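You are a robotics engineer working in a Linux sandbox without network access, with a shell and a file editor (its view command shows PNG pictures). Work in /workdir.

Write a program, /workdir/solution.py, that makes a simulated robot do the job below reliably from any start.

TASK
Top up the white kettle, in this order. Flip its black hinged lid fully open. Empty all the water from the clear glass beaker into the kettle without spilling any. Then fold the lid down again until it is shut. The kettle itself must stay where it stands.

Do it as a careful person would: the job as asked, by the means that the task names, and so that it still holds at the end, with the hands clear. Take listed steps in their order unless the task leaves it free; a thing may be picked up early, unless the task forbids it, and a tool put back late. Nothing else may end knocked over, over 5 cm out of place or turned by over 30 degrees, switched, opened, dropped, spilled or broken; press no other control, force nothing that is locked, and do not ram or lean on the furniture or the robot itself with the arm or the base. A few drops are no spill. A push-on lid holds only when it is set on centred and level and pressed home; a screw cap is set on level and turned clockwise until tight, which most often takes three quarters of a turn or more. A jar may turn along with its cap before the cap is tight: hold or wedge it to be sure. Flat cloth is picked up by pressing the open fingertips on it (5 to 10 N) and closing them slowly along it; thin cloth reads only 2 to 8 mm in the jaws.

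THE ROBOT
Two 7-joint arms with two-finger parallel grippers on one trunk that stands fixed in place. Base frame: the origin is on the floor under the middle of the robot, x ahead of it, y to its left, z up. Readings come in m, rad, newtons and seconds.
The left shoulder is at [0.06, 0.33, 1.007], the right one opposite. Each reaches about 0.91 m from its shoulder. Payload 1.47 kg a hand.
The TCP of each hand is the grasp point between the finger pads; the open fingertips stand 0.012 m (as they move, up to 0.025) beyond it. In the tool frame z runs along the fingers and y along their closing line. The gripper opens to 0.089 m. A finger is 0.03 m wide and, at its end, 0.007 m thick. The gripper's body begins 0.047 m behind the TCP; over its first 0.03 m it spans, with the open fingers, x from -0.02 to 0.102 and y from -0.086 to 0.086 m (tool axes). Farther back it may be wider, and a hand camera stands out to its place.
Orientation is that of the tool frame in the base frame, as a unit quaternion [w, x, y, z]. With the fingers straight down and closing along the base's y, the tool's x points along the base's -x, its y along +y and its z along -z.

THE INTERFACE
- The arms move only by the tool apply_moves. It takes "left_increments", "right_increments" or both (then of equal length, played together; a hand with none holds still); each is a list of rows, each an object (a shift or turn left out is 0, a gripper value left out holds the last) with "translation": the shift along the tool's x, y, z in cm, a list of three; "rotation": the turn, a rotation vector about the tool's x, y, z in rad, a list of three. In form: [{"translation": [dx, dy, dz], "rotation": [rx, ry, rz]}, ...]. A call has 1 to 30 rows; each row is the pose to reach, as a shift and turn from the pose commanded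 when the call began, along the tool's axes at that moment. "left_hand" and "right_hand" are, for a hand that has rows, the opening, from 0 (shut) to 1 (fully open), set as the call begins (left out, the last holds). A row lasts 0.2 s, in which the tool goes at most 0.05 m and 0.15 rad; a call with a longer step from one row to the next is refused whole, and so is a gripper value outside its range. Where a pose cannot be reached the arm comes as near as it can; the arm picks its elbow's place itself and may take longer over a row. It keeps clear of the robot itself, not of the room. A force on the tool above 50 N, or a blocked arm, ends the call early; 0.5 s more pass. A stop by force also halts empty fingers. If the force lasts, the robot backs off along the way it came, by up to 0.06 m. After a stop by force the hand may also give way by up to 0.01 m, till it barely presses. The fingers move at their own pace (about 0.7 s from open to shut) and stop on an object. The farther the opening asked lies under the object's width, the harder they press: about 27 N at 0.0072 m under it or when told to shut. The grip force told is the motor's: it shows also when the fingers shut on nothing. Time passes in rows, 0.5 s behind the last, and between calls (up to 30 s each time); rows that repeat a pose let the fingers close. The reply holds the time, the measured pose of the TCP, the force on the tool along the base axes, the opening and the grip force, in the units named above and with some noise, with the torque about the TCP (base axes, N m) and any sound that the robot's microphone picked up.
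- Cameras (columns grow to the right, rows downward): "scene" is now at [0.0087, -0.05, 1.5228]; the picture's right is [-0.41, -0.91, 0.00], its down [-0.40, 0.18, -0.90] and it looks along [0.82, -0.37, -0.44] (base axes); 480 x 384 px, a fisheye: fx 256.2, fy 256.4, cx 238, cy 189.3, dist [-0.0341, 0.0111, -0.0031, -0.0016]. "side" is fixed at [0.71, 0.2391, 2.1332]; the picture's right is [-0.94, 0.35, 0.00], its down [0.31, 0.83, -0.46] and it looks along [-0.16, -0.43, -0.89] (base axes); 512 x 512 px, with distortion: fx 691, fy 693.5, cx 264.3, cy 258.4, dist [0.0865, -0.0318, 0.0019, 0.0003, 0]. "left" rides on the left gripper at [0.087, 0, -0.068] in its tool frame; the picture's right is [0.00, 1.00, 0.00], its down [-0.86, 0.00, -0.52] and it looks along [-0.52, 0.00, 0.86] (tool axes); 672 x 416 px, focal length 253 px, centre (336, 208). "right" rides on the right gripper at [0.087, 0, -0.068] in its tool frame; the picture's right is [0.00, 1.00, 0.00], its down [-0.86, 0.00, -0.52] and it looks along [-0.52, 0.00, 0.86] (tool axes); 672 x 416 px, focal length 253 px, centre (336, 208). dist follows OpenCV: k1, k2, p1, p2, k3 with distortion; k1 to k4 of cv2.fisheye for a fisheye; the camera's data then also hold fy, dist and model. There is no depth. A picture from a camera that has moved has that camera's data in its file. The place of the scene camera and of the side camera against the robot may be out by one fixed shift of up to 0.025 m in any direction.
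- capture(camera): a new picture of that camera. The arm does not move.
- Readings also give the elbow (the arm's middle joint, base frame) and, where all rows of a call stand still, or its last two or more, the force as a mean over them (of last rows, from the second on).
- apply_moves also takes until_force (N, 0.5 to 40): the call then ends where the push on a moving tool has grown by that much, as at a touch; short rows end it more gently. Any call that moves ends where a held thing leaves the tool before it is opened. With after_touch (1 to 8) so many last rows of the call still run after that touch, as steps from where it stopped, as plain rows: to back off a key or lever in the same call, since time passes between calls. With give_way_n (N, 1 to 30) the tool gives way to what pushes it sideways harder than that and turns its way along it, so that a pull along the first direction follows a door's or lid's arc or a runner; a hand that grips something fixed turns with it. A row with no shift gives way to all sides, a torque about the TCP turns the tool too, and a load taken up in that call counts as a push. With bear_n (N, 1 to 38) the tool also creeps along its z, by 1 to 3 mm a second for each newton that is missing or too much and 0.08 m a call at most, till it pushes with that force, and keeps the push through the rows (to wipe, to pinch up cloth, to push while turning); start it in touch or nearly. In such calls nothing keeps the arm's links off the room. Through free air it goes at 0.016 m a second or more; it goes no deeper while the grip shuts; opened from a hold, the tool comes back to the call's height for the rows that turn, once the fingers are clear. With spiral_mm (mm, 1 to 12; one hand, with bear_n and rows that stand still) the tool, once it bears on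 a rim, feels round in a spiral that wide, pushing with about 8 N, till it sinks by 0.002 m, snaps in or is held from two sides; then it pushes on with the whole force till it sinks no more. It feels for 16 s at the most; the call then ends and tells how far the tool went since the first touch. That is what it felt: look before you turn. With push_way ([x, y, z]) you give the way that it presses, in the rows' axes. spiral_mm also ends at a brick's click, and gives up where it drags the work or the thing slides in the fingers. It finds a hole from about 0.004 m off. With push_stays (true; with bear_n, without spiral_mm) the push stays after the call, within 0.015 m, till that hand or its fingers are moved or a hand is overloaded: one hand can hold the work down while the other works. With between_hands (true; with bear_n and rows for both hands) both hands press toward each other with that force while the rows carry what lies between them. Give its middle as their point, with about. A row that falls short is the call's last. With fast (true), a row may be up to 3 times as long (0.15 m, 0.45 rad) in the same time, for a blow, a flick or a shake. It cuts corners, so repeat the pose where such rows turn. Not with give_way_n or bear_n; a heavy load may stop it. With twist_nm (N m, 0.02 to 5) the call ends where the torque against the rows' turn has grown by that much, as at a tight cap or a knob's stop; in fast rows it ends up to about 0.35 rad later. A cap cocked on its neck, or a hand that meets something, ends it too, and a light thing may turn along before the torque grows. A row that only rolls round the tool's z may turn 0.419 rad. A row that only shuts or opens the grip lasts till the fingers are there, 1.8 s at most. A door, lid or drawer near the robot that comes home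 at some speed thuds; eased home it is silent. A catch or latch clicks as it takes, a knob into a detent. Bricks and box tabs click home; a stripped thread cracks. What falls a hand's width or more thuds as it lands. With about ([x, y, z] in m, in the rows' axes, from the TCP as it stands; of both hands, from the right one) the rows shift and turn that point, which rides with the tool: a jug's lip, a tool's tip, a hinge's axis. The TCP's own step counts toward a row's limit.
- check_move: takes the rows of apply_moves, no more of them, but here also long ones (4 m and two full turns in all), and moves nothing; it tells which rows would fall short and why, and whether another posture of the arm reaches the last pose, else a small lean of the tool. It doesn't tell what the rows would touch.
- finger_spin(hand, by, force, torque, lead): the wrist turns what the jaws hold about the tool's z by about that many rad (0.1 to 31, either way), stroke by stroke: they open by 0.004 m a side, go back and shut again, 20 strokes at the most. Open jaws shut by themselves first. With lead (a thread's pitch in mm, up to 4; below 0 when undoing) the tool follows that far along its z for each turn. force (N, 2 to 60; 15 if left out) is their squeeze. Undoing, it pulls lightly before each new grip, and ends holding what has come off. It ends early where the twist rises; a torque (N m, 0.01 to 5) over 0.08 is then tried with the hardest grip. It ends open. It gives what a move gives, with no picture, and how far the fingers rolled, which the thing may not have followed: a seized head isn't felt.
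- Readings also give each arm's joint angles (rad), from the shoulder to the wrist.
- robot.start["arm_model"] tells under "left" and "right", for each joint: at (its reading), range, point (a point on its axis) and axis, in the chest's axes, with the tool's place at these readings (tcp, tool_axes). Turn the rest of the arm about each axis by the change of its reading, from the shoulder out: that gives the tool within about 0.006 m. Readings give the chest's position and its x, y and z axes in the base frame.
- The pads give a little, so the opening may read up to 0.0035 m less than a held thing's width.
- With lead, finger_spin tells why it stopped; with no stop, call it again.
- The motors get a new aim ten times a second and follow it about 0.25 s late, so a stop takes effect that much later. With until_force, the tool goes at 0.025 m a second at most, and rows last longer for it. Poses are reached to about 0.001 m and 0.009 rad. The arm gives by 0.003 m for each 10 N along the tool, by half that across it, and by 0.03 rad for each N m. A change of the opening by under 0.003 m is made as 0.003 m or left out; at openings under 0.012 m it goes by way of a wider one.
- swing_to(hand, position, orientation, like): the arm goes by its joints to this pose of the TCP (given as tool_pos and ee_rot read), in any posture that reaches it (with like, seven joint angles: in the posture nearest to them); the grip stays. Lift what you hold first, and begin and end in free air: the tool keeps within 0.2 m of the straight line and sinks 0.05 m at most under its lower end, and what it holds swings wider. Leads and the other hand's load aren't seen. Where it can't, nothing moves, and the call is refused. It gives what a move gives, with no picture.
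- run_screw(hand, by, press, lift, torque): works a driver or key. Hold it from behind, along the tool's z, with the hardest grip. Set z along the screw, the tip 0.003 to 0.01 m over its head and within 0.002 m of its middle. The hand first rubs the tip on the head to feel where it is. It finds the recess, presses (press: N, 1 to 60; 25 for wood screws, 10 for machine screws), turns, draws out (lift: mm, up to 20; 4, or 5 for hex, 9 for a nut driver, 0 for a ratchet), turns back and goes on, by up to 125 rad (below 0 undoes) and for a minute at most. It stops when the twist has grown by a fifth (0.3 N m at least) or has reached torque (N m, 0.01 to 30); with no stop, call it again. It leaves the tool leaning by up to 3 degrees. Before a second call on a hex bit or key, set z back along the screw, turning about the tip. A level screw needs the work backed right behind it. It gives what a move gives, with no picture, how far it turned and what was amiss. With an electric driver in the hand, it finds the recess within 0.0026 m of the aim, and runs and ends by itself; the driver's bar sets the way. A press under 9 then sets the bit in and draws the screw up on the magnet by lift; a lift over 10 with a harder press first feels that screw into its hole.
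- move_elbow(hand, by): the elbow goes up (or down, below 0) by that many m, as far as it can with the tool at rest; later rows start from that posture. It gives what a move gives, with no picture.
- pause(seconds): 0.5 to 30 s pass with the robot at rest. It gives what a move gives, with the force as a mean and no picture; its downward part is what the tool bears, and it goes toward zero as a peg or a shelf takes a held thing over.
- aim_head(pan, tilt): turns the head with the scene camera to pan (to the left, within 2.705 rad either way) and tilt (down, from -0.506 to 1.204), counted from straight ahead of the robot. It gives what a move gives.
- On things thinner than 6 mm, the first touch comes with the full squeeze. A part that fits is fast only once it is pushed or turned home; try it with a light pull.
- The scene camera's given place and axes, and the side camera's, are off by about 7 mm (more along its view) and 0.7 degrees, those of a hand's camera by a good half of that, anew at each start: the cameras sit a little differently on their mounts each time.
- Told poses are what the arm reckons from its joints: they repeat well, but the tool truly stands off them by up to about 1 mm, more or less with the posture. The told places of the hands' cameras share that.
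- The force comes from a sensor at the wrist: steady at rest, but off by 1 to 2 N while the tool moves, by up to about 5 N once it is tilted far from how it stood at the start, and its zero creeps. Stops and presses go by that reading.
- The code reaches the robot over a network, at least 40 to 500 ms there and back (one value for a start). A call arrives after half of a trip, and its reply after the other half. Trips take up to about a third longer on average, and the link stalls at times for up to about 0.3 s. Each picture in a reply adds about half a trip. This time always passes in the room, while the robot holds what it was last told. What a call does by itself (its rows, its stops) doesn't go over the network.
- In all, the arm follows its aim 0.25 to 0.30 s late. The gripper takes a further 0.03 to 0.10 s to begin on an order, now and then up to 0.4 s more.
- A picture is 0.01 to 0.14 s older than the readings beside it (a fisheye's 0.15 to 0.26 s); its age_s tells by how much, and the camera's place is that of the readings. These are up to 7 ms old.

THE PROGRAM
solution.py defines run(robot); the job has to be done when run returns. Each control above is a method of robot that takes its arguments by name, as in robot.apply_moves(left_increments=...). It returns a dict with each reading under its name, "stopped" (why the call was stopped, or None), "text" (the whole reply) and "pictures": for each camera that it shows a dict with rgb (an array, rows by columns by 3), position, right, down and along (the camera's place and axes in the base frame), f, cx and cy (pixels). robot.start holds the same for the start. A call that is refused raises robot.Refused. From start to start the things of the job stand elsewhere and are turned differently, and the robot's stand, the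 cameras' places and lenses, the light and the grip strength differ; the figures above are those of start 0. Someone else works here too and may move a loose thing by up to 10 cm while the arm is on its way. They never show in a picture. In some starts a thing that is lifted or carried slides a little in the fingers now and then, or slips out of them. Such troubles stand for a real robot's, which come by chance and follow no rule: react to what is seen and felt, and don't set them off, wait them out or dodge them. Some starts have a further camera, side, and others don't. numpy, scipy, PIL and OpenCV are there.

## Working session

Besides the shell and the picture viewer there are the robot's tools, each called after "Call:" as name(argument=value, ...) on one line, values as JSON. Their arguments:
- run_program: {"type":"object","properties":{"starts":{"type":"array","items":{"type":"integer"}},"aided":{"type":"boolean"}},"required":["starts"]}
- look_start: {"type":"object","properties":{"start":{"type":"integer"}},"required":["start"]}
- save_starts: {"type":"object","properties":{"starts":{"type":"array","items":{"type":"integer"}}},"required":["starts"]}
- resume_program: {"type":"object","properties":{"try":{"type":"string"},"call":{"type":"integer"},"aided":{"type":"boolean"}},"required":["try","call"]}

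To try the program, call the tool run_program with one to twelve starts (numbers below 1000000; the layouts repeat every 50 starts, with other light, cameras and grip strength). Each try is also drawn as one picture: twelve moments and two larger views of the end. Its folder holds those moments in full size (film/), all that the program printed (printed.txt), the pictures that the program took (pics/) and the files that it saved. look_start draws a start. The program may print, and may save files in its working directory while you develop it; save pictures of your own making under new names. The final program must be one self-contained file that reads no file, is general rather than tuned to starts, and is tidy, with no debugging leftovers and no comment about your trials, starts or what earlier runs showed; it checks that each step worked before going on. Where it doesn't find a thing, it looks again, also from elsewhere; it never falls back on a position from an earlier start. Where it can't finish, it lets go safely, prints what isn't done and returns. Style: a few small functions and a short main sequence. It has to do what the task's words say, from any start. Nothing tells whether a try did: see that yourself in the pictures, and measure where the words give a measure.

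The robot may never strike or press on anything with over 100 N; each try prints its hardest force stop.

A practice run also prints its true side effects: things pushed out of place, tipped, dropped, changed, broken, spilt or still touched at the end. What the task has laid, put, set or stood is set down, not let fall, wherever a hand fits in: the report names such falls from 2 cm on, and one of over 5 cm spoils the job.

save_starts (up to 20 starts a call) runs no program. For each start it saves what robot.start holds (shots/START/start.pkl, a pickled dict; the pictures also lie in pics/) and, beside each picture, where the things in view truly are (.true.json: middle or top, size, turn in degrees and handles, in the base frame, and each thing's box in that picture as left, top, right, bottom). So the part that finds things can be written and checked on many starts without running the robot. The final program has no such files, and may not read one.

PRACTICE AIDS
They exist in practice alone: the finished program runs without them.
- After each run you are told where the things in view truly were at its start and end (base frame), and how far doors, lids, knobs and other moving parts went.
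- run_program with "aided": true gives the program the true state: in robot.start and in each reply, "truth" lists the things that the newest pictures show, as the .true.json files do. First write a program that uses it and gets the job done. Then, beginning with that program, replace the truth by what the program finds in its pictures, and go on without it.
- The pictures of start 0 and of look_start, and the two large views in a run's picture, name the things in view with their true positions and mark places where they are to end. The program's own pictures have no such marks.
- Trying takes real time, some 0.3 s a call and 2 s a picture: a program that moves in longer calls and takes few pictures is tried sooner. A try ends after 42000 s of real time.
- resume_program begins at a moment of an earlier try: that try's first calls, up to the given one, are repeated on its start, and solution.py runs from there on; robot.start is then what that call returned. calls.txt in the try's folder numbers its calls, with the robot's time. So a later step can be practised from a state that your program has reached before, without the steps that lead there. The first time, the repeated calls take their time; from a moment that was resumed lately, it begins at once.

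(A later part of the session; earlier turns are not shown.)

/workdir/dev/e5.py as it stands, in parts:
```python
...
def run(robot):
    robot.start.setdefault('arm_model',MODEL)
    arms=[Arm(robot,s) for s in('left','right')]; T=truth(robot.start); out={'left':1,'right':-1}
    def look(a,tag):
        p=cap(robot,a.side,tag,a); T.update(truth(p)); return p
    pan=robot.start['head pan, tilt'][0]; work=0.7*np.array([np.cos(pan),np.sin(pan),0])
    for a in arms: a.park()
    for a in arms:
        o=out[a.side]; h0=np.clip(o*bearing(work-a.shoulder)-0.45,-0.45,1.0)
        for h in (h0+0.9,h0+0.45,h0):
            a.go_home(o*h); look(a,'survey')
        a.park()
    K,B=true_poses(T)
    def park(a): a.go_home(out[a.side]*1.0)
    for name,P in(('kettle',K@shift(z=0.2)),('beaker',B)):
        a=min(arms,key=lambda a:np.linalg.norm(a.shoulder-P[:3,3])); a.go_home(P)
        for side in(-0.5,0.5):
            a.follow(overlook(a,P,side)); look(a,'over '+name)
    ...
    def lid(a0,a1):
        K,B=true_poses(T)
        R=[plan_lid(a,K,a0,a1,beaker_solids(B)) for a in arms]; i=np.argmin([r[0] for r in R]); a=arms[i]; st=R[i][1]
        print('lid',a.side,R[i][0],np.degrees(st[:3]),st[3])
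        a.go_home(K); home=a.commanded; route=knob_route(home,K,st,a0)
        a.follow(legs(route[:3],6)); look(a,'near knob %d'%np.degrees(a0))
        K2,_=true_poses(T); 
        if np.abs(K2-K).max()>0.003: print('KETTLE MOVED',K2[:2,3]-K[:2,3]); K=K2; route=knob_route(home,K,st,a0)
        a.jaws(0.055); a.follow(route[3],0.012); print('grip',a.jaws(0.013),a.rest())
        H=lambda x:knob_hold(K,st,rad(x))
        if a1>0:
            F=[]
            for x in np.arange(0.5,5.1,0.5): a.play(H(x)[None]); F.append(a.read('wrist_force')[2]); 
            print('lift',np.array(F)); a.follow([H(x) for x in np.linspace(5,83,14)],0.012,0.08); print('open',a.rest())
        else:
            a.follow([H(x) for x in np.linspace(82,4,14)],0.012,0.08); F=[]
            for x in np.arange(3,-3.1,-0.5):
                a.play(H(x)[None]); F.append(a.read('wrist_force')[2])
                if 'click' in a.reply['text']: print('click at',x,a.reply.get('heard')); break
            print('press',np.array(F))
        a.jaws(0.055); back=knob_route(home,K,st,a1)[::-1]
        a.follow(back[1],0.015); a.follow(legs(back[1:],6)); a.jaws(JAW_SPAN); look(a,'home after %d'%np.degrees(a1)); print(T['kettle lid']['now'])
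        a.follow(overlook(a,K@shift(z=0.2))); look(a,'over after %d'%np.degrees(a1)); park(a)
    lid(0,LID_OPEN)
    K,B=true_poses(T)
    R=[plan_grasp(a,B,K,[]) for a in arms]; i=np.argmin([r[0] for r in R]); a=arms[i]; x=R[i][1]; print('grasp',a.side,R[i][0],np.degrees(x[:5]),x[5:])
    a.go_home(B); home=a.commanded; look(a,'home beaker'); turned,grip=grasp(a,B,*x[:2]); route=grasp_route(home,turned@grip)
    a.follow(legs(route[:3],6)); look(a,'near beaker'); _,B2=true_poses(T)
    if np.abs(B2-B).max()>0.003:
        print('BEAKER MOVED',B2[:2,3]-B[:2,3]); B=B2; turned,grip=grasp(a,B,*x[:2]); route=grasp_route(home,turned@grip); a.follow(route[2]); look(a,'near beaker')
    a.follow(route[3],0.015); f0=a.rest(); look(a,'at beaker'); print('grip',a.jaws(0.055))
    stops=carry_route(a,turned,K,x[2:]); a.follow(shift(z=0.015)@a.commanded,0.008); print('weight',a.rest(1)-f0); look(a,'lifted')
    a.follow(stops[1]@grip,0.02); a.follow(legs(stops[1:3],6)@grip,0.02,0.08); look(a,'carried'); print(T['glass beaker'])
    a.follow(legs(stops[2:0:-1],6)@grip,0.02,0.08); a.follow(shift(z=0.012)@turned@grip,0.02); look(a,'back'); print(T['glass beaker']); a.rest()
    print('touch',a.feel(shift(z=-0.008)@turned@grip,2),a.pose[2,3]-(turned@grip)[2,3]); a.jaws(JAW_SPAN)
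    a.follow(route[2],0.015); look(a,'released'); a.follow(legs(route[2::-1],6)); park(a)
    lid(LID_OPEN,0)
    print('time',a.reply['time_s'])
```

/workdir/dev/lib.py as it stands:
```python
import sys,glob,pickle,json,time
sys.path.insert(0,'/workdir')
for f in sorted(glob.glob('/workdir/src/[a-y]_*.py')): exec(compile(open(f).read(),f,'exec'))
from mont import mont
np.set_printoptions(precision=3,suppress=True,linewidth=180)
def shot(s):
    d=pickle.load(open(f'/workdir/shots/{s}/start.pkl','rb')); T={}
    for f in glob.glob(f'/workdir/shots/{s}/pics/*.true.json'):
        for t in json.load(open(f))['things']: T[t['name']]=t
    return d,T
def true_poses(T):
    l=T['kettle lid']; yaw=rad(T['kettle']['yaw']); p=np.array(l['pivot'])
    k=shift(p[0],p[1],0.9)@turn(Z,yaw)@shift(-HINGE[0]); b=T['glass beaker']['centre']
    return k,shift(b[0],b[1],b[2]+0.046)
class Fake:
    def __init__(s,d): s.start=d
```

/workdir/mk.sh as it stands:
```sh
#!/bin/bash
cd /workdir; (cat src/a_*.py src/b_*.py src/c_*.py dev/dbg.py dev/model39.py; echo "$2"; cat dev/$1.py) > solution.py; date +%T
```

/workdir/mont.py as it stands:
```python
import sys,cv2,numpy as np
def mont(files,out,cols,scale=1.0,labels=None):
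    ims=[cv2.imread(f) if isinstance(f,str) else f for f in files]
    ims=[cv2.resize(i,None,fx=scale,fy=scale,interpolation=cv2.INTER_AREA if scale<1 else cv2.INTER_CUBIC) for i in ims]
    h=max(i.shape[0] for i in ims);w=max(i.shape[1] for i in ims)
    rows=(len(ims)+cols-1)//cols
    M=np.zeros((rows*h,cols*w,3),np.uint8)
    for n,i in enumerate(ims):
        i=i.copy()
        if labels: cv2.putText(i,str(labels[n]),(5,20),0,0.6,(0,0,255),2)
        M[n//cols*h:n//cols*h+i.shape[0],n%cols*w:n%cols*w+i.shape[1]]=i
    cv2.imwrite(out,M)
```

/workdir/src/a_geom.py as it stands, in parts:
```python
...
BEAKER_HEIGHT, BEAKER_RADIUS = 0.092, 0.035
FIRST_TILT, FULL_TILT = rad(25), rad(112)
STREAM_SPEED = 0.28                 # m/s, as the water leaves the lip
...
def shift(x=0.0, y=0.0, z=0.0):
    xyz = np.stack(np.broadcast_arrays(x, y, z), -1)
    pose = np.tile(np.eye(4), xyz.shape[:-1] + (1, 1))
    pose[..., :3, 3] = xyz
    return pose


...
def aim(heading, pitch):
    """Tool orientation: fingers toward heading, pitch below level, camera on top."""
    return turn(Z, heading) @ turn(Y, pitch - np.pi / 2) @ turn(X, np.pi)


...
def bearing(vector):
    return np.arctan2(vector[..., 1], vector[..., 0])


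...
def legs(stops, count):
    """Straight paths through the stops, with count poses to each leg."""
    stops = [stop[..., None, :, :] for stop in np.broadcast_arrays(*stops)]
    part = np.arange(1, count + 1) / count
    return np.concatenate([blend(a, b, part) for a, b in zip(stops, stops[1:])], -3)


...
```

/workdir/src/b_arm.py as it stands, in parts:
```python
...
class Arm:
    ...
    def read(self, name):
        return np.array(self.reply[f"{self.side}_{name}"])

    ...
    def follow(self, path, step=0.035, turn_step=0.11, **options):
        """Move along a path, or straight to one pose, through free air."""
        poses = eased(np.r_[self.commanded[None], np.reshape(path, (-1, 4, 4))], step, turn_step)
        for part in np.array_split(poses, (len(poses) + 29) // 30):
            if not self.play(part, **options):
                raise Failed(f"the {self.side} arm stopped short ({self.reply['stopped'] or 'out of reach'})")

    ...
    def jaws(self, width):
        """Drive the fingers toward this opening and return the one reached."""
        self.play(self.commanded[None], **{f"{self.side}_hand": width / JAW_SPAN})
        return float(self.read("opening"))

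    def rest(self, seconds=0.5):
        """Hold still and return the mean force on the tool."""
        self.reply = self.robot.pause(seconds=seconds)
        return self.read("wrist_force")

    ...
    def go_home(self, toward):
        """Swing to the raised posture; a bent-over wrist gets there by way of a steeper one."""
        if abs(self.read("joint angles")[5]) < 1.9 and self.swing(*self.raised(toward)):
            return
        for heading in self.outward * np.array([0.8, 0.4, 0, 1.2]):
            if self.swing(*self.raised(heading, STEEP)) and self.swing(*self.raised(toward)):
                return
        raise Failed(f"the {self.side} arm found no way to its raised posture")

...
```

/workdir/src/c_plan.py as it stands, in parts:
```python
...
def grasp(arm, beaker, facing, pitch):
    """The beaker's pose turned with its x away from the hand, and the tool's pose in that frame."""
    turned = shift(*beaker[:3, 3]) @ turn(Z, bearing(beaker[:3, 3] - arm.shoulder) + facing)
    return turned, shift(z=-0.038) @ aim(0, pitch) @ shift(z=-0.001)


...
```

Call:
run_program(starts=[1,17], aided=true)

```text
start 1: the program ran to its end; ended at 208 s after 111 calls; force stops 0; side effects: none; picture: runs/013_start1/film.png
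truly, at the start (base frame, m): kettle lid middle [0.62, 0.079, 1.099], turned to -0.0 degrees (shut 0.0, open 82.0); glass beaker middle [0.719, -0.112, 0.946], turned -142.0 degrees; kettle middle [0.648, 0.076, 0.998], turned -4.0 degrees
truly, at the end (base frame, m): kettle lid middle [0.622, 0.079, 1.099], turned to -0.0 degrees (shut 0.0, open 82.0); glass beaker middle [0.721, -0.113, 0.946], turned -143.0 degrees; kettle middle [0.65, 0.076, 0.998], turned -4.0 degrees
truly, parts that move: kettle lid turns from 0 (shut) to 82 (open) degrees: -0 at the start, -0 to 82 on the way, -0 at the end; kettle switch turns from 0 (shut) to 14 (open) degrees: -0 at the start, -0 to -0 on the way, 0 at the end; compounding scale tare key slides from 0 (shut) to 2 (open) mm: -0 at the start, -0 to -0 on the way, -0 at the end
SWING FAIL left [-0.8  -0.65  0.    1.75  0.    1.55  0.  ] [ 0.745 -0.93  -0.393  1.67  -0.881  1.991  0.744]
SWING FAIL right [-0.8  -0.65  0.    1.75  0.    1.55  0.  ] [ 0.74  -0.927 -0.393  1.669 -0.88   1.99   0.742]
lid right 2.2477042743370403 [90.308 31.761  3.364] 0.14755363855370307
grip 0.024 [-1.9 -1.4  0.8]
lift [ 0.7 -0.4 -1.9 -3.2 -4.6 -1.8  0.8  1.3  2.5  2.4]
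open [-1.3 -2.8  0.4]
81.9
grasp right 3.32157293792408 [-22.842  31.817 -56.102 -26.969 -42.63 ] [ 0.038 -0.014 -0.118 -0.026  0.08 ]
grip 0.0704
weight [ 1.   0.3 -5.1]
{'name': 'glass beaker', 'centre': [0.455, 0.089, 1.239], 'size': [0.072, 0.07, 0.092], 'yaw': -142.0, 'tilt': 0, 'foot_top_z': [1.193, 1.285]}
{'name': 'glass beaker', 'centre': [0.721, -0.113, 0.955], 'size': [0.072, 0.07, 0.092], 'yaw': -143.0, 'tilt': 0, 'foot_top_z': [0.909, 1.002]}
touch True 0.002572791854487444
lid right 1.4760335525256494 [91.118  4.113  2.809] 0.14232219992570685
grip 0.024 [ 1.2 -0.6  3.7]
click at -2.5 click
press [3.3 3.4 3.8 4.1 5.  5.3 6.3 6.6 5.8 6.  6.6 7.3]
-0.0
time 207.8

start 17: the program ran to its end; ended at 194 s after 108 calls; force stops 0; side effects: none; picture: runs/013_start17/film.png
truly, at the start (base frame, m): kettle lid middle [0.152, 0.638, 1.099], turned to -0.0 degrees (shut 0.0, open 82.0); glass beaker middle [0.511, 0.419, 0.946], turned 60.0 degrees; kettle middle [0.157, 0.611, 0.998], turned -78.0 degrees
truly, at the end (base frame, m): kettle lid middle [0.152, 0.638, 1.099], turned to -0.0 degrees (shut 0.0, open 82.0); glass beaker middle [0.51, 0.421, 0.946], turned 61.0 degrees; kettle middle [0.157, 0.611, 0.998], turned -78.0 degrees
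truly, parts that move: kettle lid turns from 0 (shut) to 82 (open) degrees: -0 at the start, -0 to 82 on the way, -0 at the end; kettle switch turns from 0 (shut) to 14 (open) degrees: -0 at the start, -0 to -0 on the way, 0 at the end; compounding scale tare key slides from 0 (shut) to 2 (open) mm: -0 at the start, -0 to -0 on the way, -0 at the end
SWING FAIL left [-0.8  -0.65  0.    1.75  0.    1.55  0.  ] [ 0.74  -0.927 -0.393  1.667 -0.88   1.99   0.744]
lid left 8.893028403739366e-09 [17.112 53.82  53.817] 0.23810119263100957
grip 0.0239 [-1.6 -0.5  0.5]
lift [  0.5  -2.3  -5.9  -6.8  -9.6 -10.2 -13.1 -14.7  -0.3   0.6]
open [ 0.9  1.9 -3.5]
82.0
grasp left 3.84084929381544 [  43.247   31.366 -100.245   18.247   19.957] [ 0.052 -0.018  0.051 -0.009  0.116]
grip 0.0701
weight [ 1.4  1.1 -6.3]
{'name': 'glass beaker', 'centre': [0.151, 0.66, 1.275], 'size': [0.072, 0.07, 0.092], 'yaw': -32.0, 'tilt': 0, 'foot_top_z': [1.229, 1.322]}
{'name': 'glass beaker', 'centre': [0.51, 0.421, 0.956], 'size': [0.072, 0.07, 0.092], 'yaw': 61.0, 'tilt': 0, 'foot_top_z': [0.91, 1.003]}
touch True 0.001979504161627288
lid left 2.033611996543679e-07 [43.514 29.403 29.388] 0.05
grip 0.0236 [-0.3 -0.2 -0.2]
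click at -1.5 click
press [ 1.3  2.3  3.7  5.4  5.4  7.3  7.9  9.7  9.8 14.8]
-0.0
time 194.2
```

```bash
cd /workdir; export OMP_NUM_THREADS=1; python3 -c "
exec(open('dev/lib.py').read())
for r,o in (('013_start1','m'),('013_start17','m2')):
    P=pickle.load(open(f'runs/{r}/pics.pkl','rb'))
    mont([p['rgb'][:,:,::-1].copy() for p in P],f'v/{o}.png',4,0.7,[p['tag'] for p in P]); print(len(P))
"; du -sh runs/013_start1; df -h /workdir | tail -1; cat runs/013_start1/calls.txt | tr '\n' ';' | head -c 3000
```

```text
23
23
32M	runs/013_start1
/dev/vda        252G  1.7G   80G   3% /
1 4.4 s swing_to;2 6.7 s swing_to;3 8.3 s swing_to;4 12.9 s swing_to;5 15.2 s swing_to;6 16.8 s swing_to;7 18.5 s swing_to;8 18.7 s capture;9 20.3 s swing_to;10 20.6 s capture;11 22.2 s swing_to;12 22.5 s capture;13 25.2 s swing_to;14 26.9 s swing_to;15 27.1 s capture;16 28.7 s swing_to;17 29.0 s capture;18 30.8 s swing_to;19 31.0 s capture;20 33.8 s swing_to;21 36.4 s swing_to;22 38.8 s apply_moves;23 39.0 s capture;24 42.5 s apply_moves;25 42.8 s capture;26 45.4 s swing_to;27 47.9 s swing_to;28 50.7 s apply_moves;29 50.9 s capture;30 54.2 s apply_moves;31 54.5 s capture;32 56.8 s swing_to;33 62.9 s swing_to;34 66.4 s apply_moves;35 66.7 s capture;36 68.2 s apply_moves;37 70.4 s apply_moves;38 71.8 s apply_moves;39 73.1 s pause;40 74.1 s apply_moves;41 75.1 s apply_moves;42 76.1 s apply_moves;43 77.1 s apply_moves;44 78.1 s apply_moves;45 79.1 s apply_moves;46 80.1 s apply_moves;47 81.0 s apply_moves;48 82.0 s apply_moves;49 83.0 s apply_moves;50 88.0 s apply_moves;51 89.3 s pause;52 90.7 s apply_moves;53 92.7 s apply_moves;54 97.1 s apply_moves;55 98.5 s apply_moves;56 98.7 s capture;57 101.7 s apply_moves;58 101.9 s capture;59 105.0 s swing_to;60 111.3 s swing_to;61 111.6 s capture;62 115.9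 s apply_moves;63 116.1 s capture;64 118.9 s apply_moves;65 120.1 s pause;66 120.4 s capture;67 121.9 s apply_moves;68 123.5 s apply_moves;69 125.3 s pause;70 125.5 s capture;71 130.0 s apply_moves;72 134.6 s apply_moves;73 134.9 s capture;74 139.6 s apply_moves;75 143.8 s apply_moves;76 144.1 s capture;77 145.4 s pause;78 147.9 s apply_moves;79 149.3 s apply_moves;80 151.9 s apply_moves;81 152.2 s capture;82 156.3 s apply_moves;83 158.8 s swing_to;84 164.5 s swing_to;85 169.1 s apply_moves;86 169.3 s capture;87 170.9 s apply_moves;88 172.9 s apply_moves;89 174.3 s apply_moves;90 175.5 s pause;91 180.3 s apply_moves;92 181.3 s apply_moves;93 182.3 s apply_moves;94 183.3 s apply_moves;95 184.3 s apply_moves;96 185.3 s apply_moves;97 186.3 s apply_moves;98 187.3 s apply_moves;99 188.3 s apply_moves;100 189.3 s apply_moves;101 190.3 s apply_moves;102 191.3 s apply_moves;103 192.3 s apply_moves;104 194.3 s apply_moves;105 196.3 s apply_moves;106 199.7 s apply_moves;107 201.1 s apply_moves;108 201.4 s capture;109 204.3 s apply_moves;110 204.6 s capture;111 207.8 s swing_to;
```

View /workdir/v/m.png

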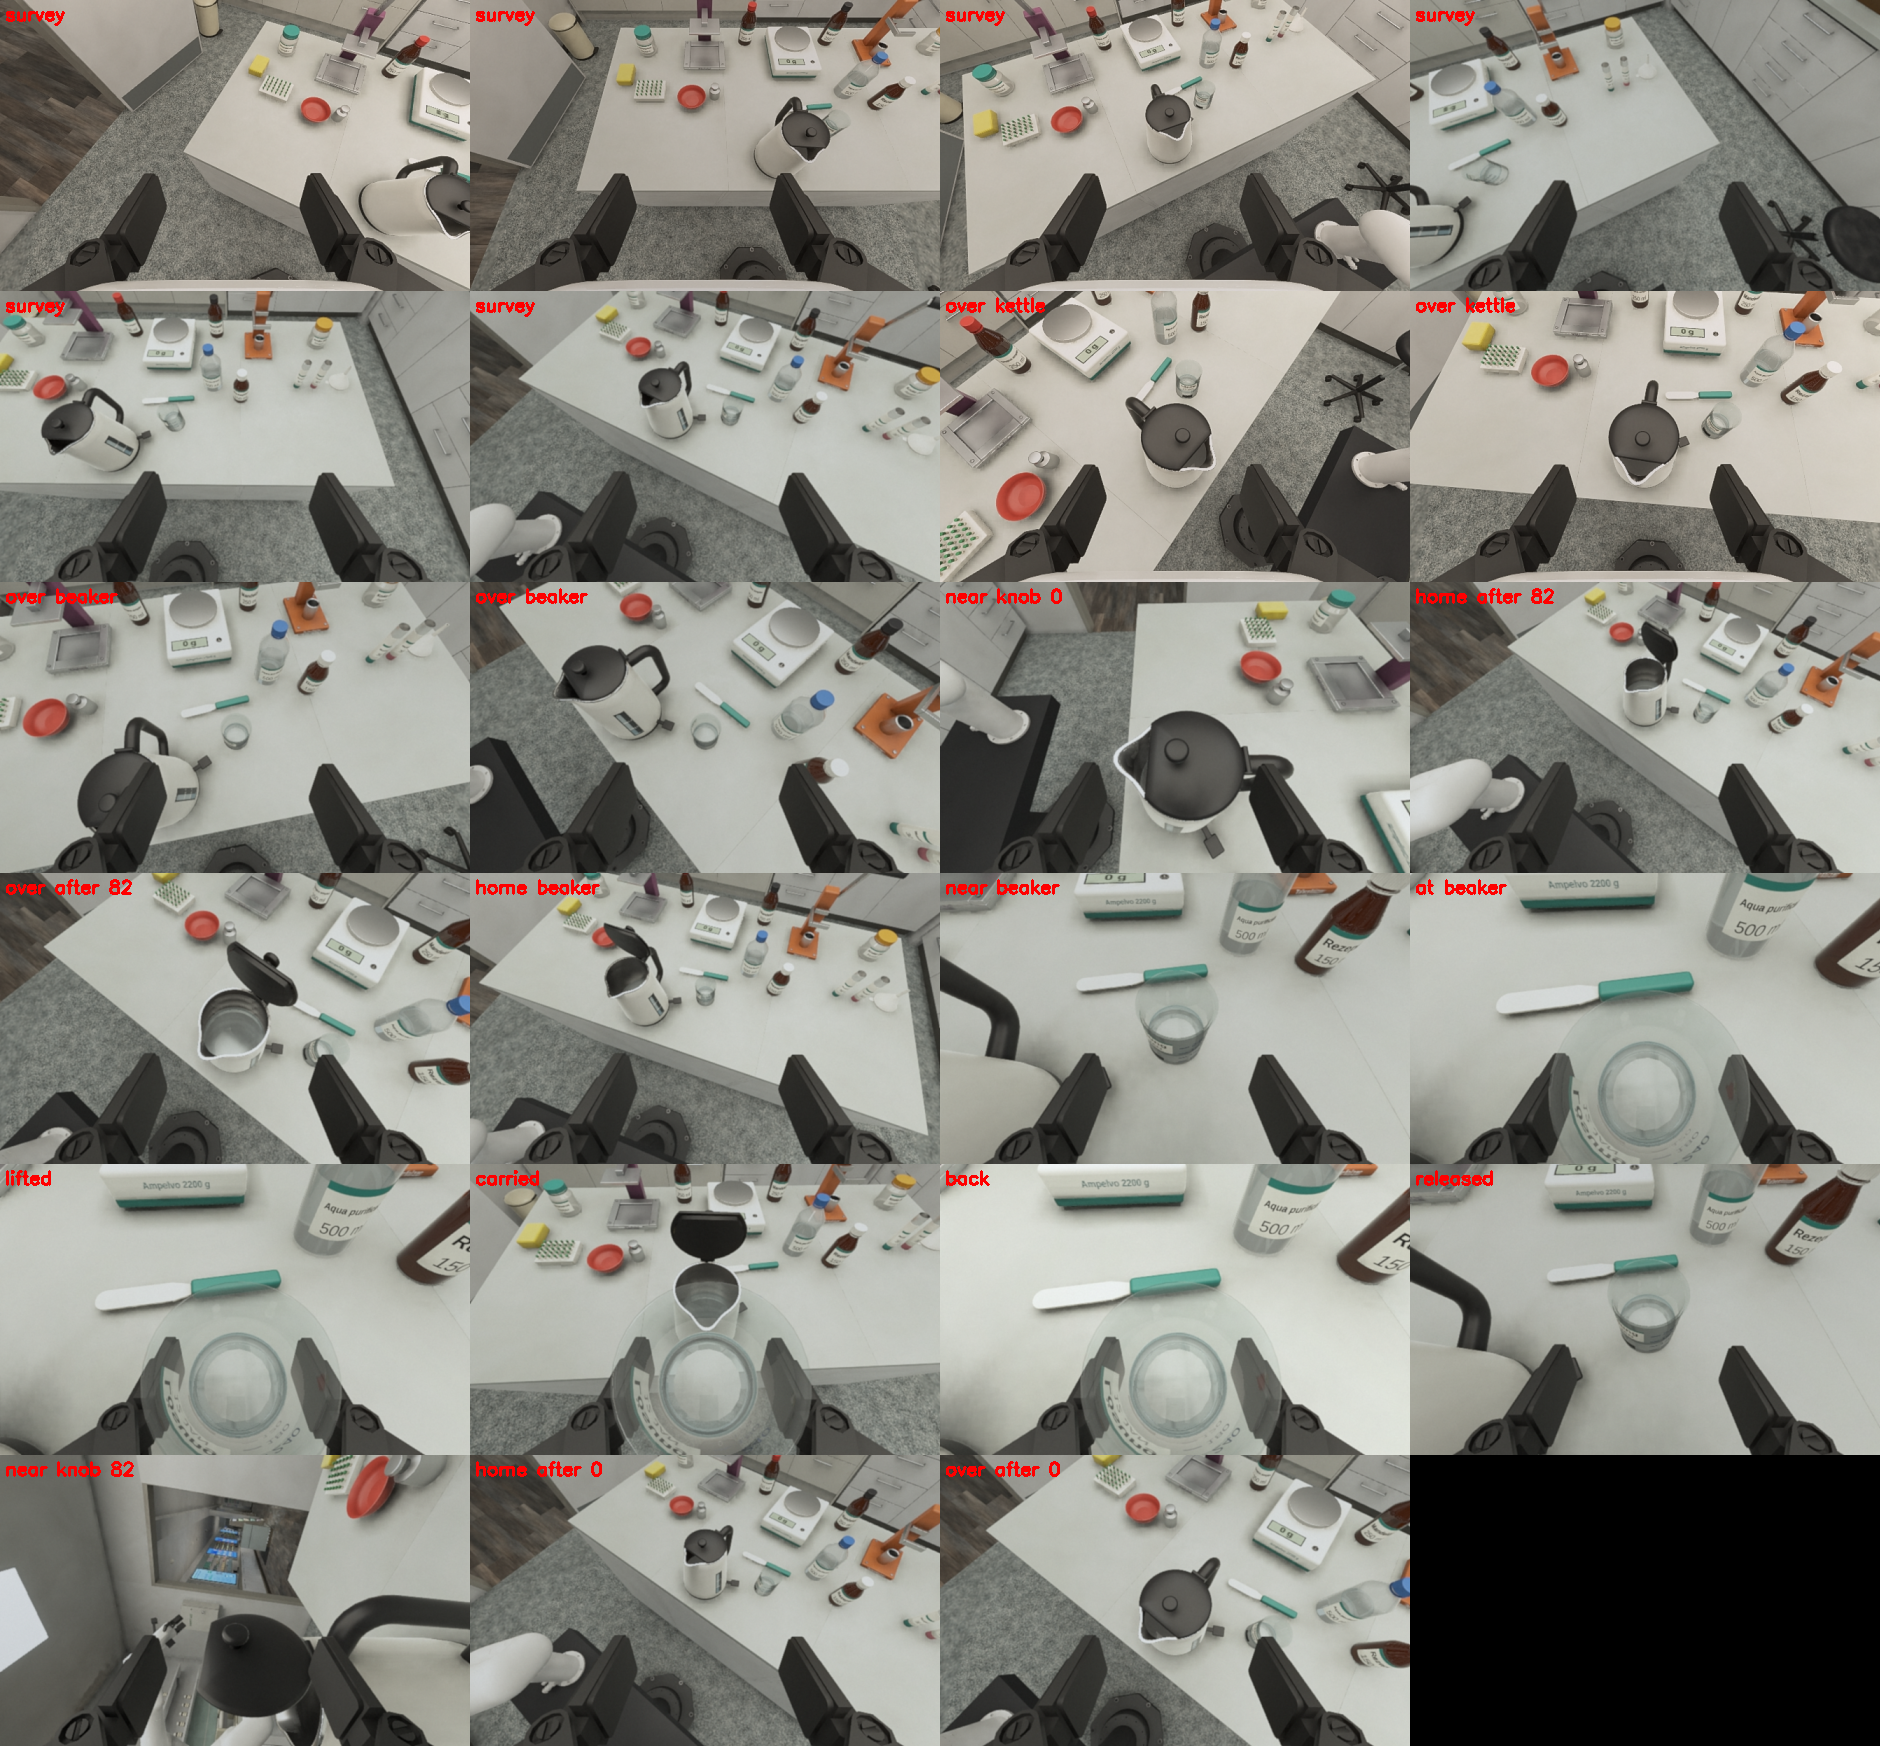

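```bash
cd /workdir; python3 - <<'EOF'
s=open('src/c_plan.py').read()
s=s.replace('''    return turned, shift(z=-0.038) @ aim(0, pitch) @ shift(z=-0.001)''','''    to_rim = BEAKER_RADIUS * np.cos(pitch) + GRIP_DEPTH * np.sin(pitch)
    return turned, shift(z=-GRIP_DEPTH) @ aim(0, pitch) @ shift(z=0.042 - to_rim)    # rim just off the palm''')
open('src/c_plan.py','w').write(s)
s=open('src/a_geom.py').read()
s=s.replace('''FIRST_TILT,''','''GRIP_DEPTH = 0.038                  # below the beaker's rim
FIRST_TILT,''',1)
open('src/a_geom.py','w').write(s)
s=open('src/b_arm.py').read()
s=s.replace("[0.8, 0.4, 0, 1.2]","[0.3, 0, 0.6, 0.9]")
open('src/b_arm.py','w').write(s)
s=open('dev/e5.py').read()
s=s.replace("np.clip(o*bearing(work-a.shoulder)-0.45,-0.45,1.0)","np.clip(o*bearing(work-a.shoulder)-0.4,-0.75,1.0)").replace("(h0+0.9,h0+0.45,h0)","(h0+0.8,h0+0.4,h0)")
s=s.replace("a.follow(legs(route[:3],6)); look(a,'near beaker'); _,B2","a.follow(legs(route[:3],6)); print('f near',a.rest()); look(a,'near beaker'); _,B2")
s=s.replace("print('grip',a.jaws(0.055))","print('f at',f0,'grip',a.jaws(0.055),a.rest(),a.read('finger_force'))")
s=s.replace("for x in np.arange(0.5,5.1,0.5): a.play","for x in np.arange(0.5,7.1,0.5): a.play").replace("np.linspace(5,83,14)","np.linspace(7,83,14)").replace("np.arange(3,-3.1,-0.5)","np.arange(3,-5.1,-0.5)")
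open('dev/e5.py','w').write(s)
EOF
./mk.sh e5 ""
```

```text
21:26:23
```

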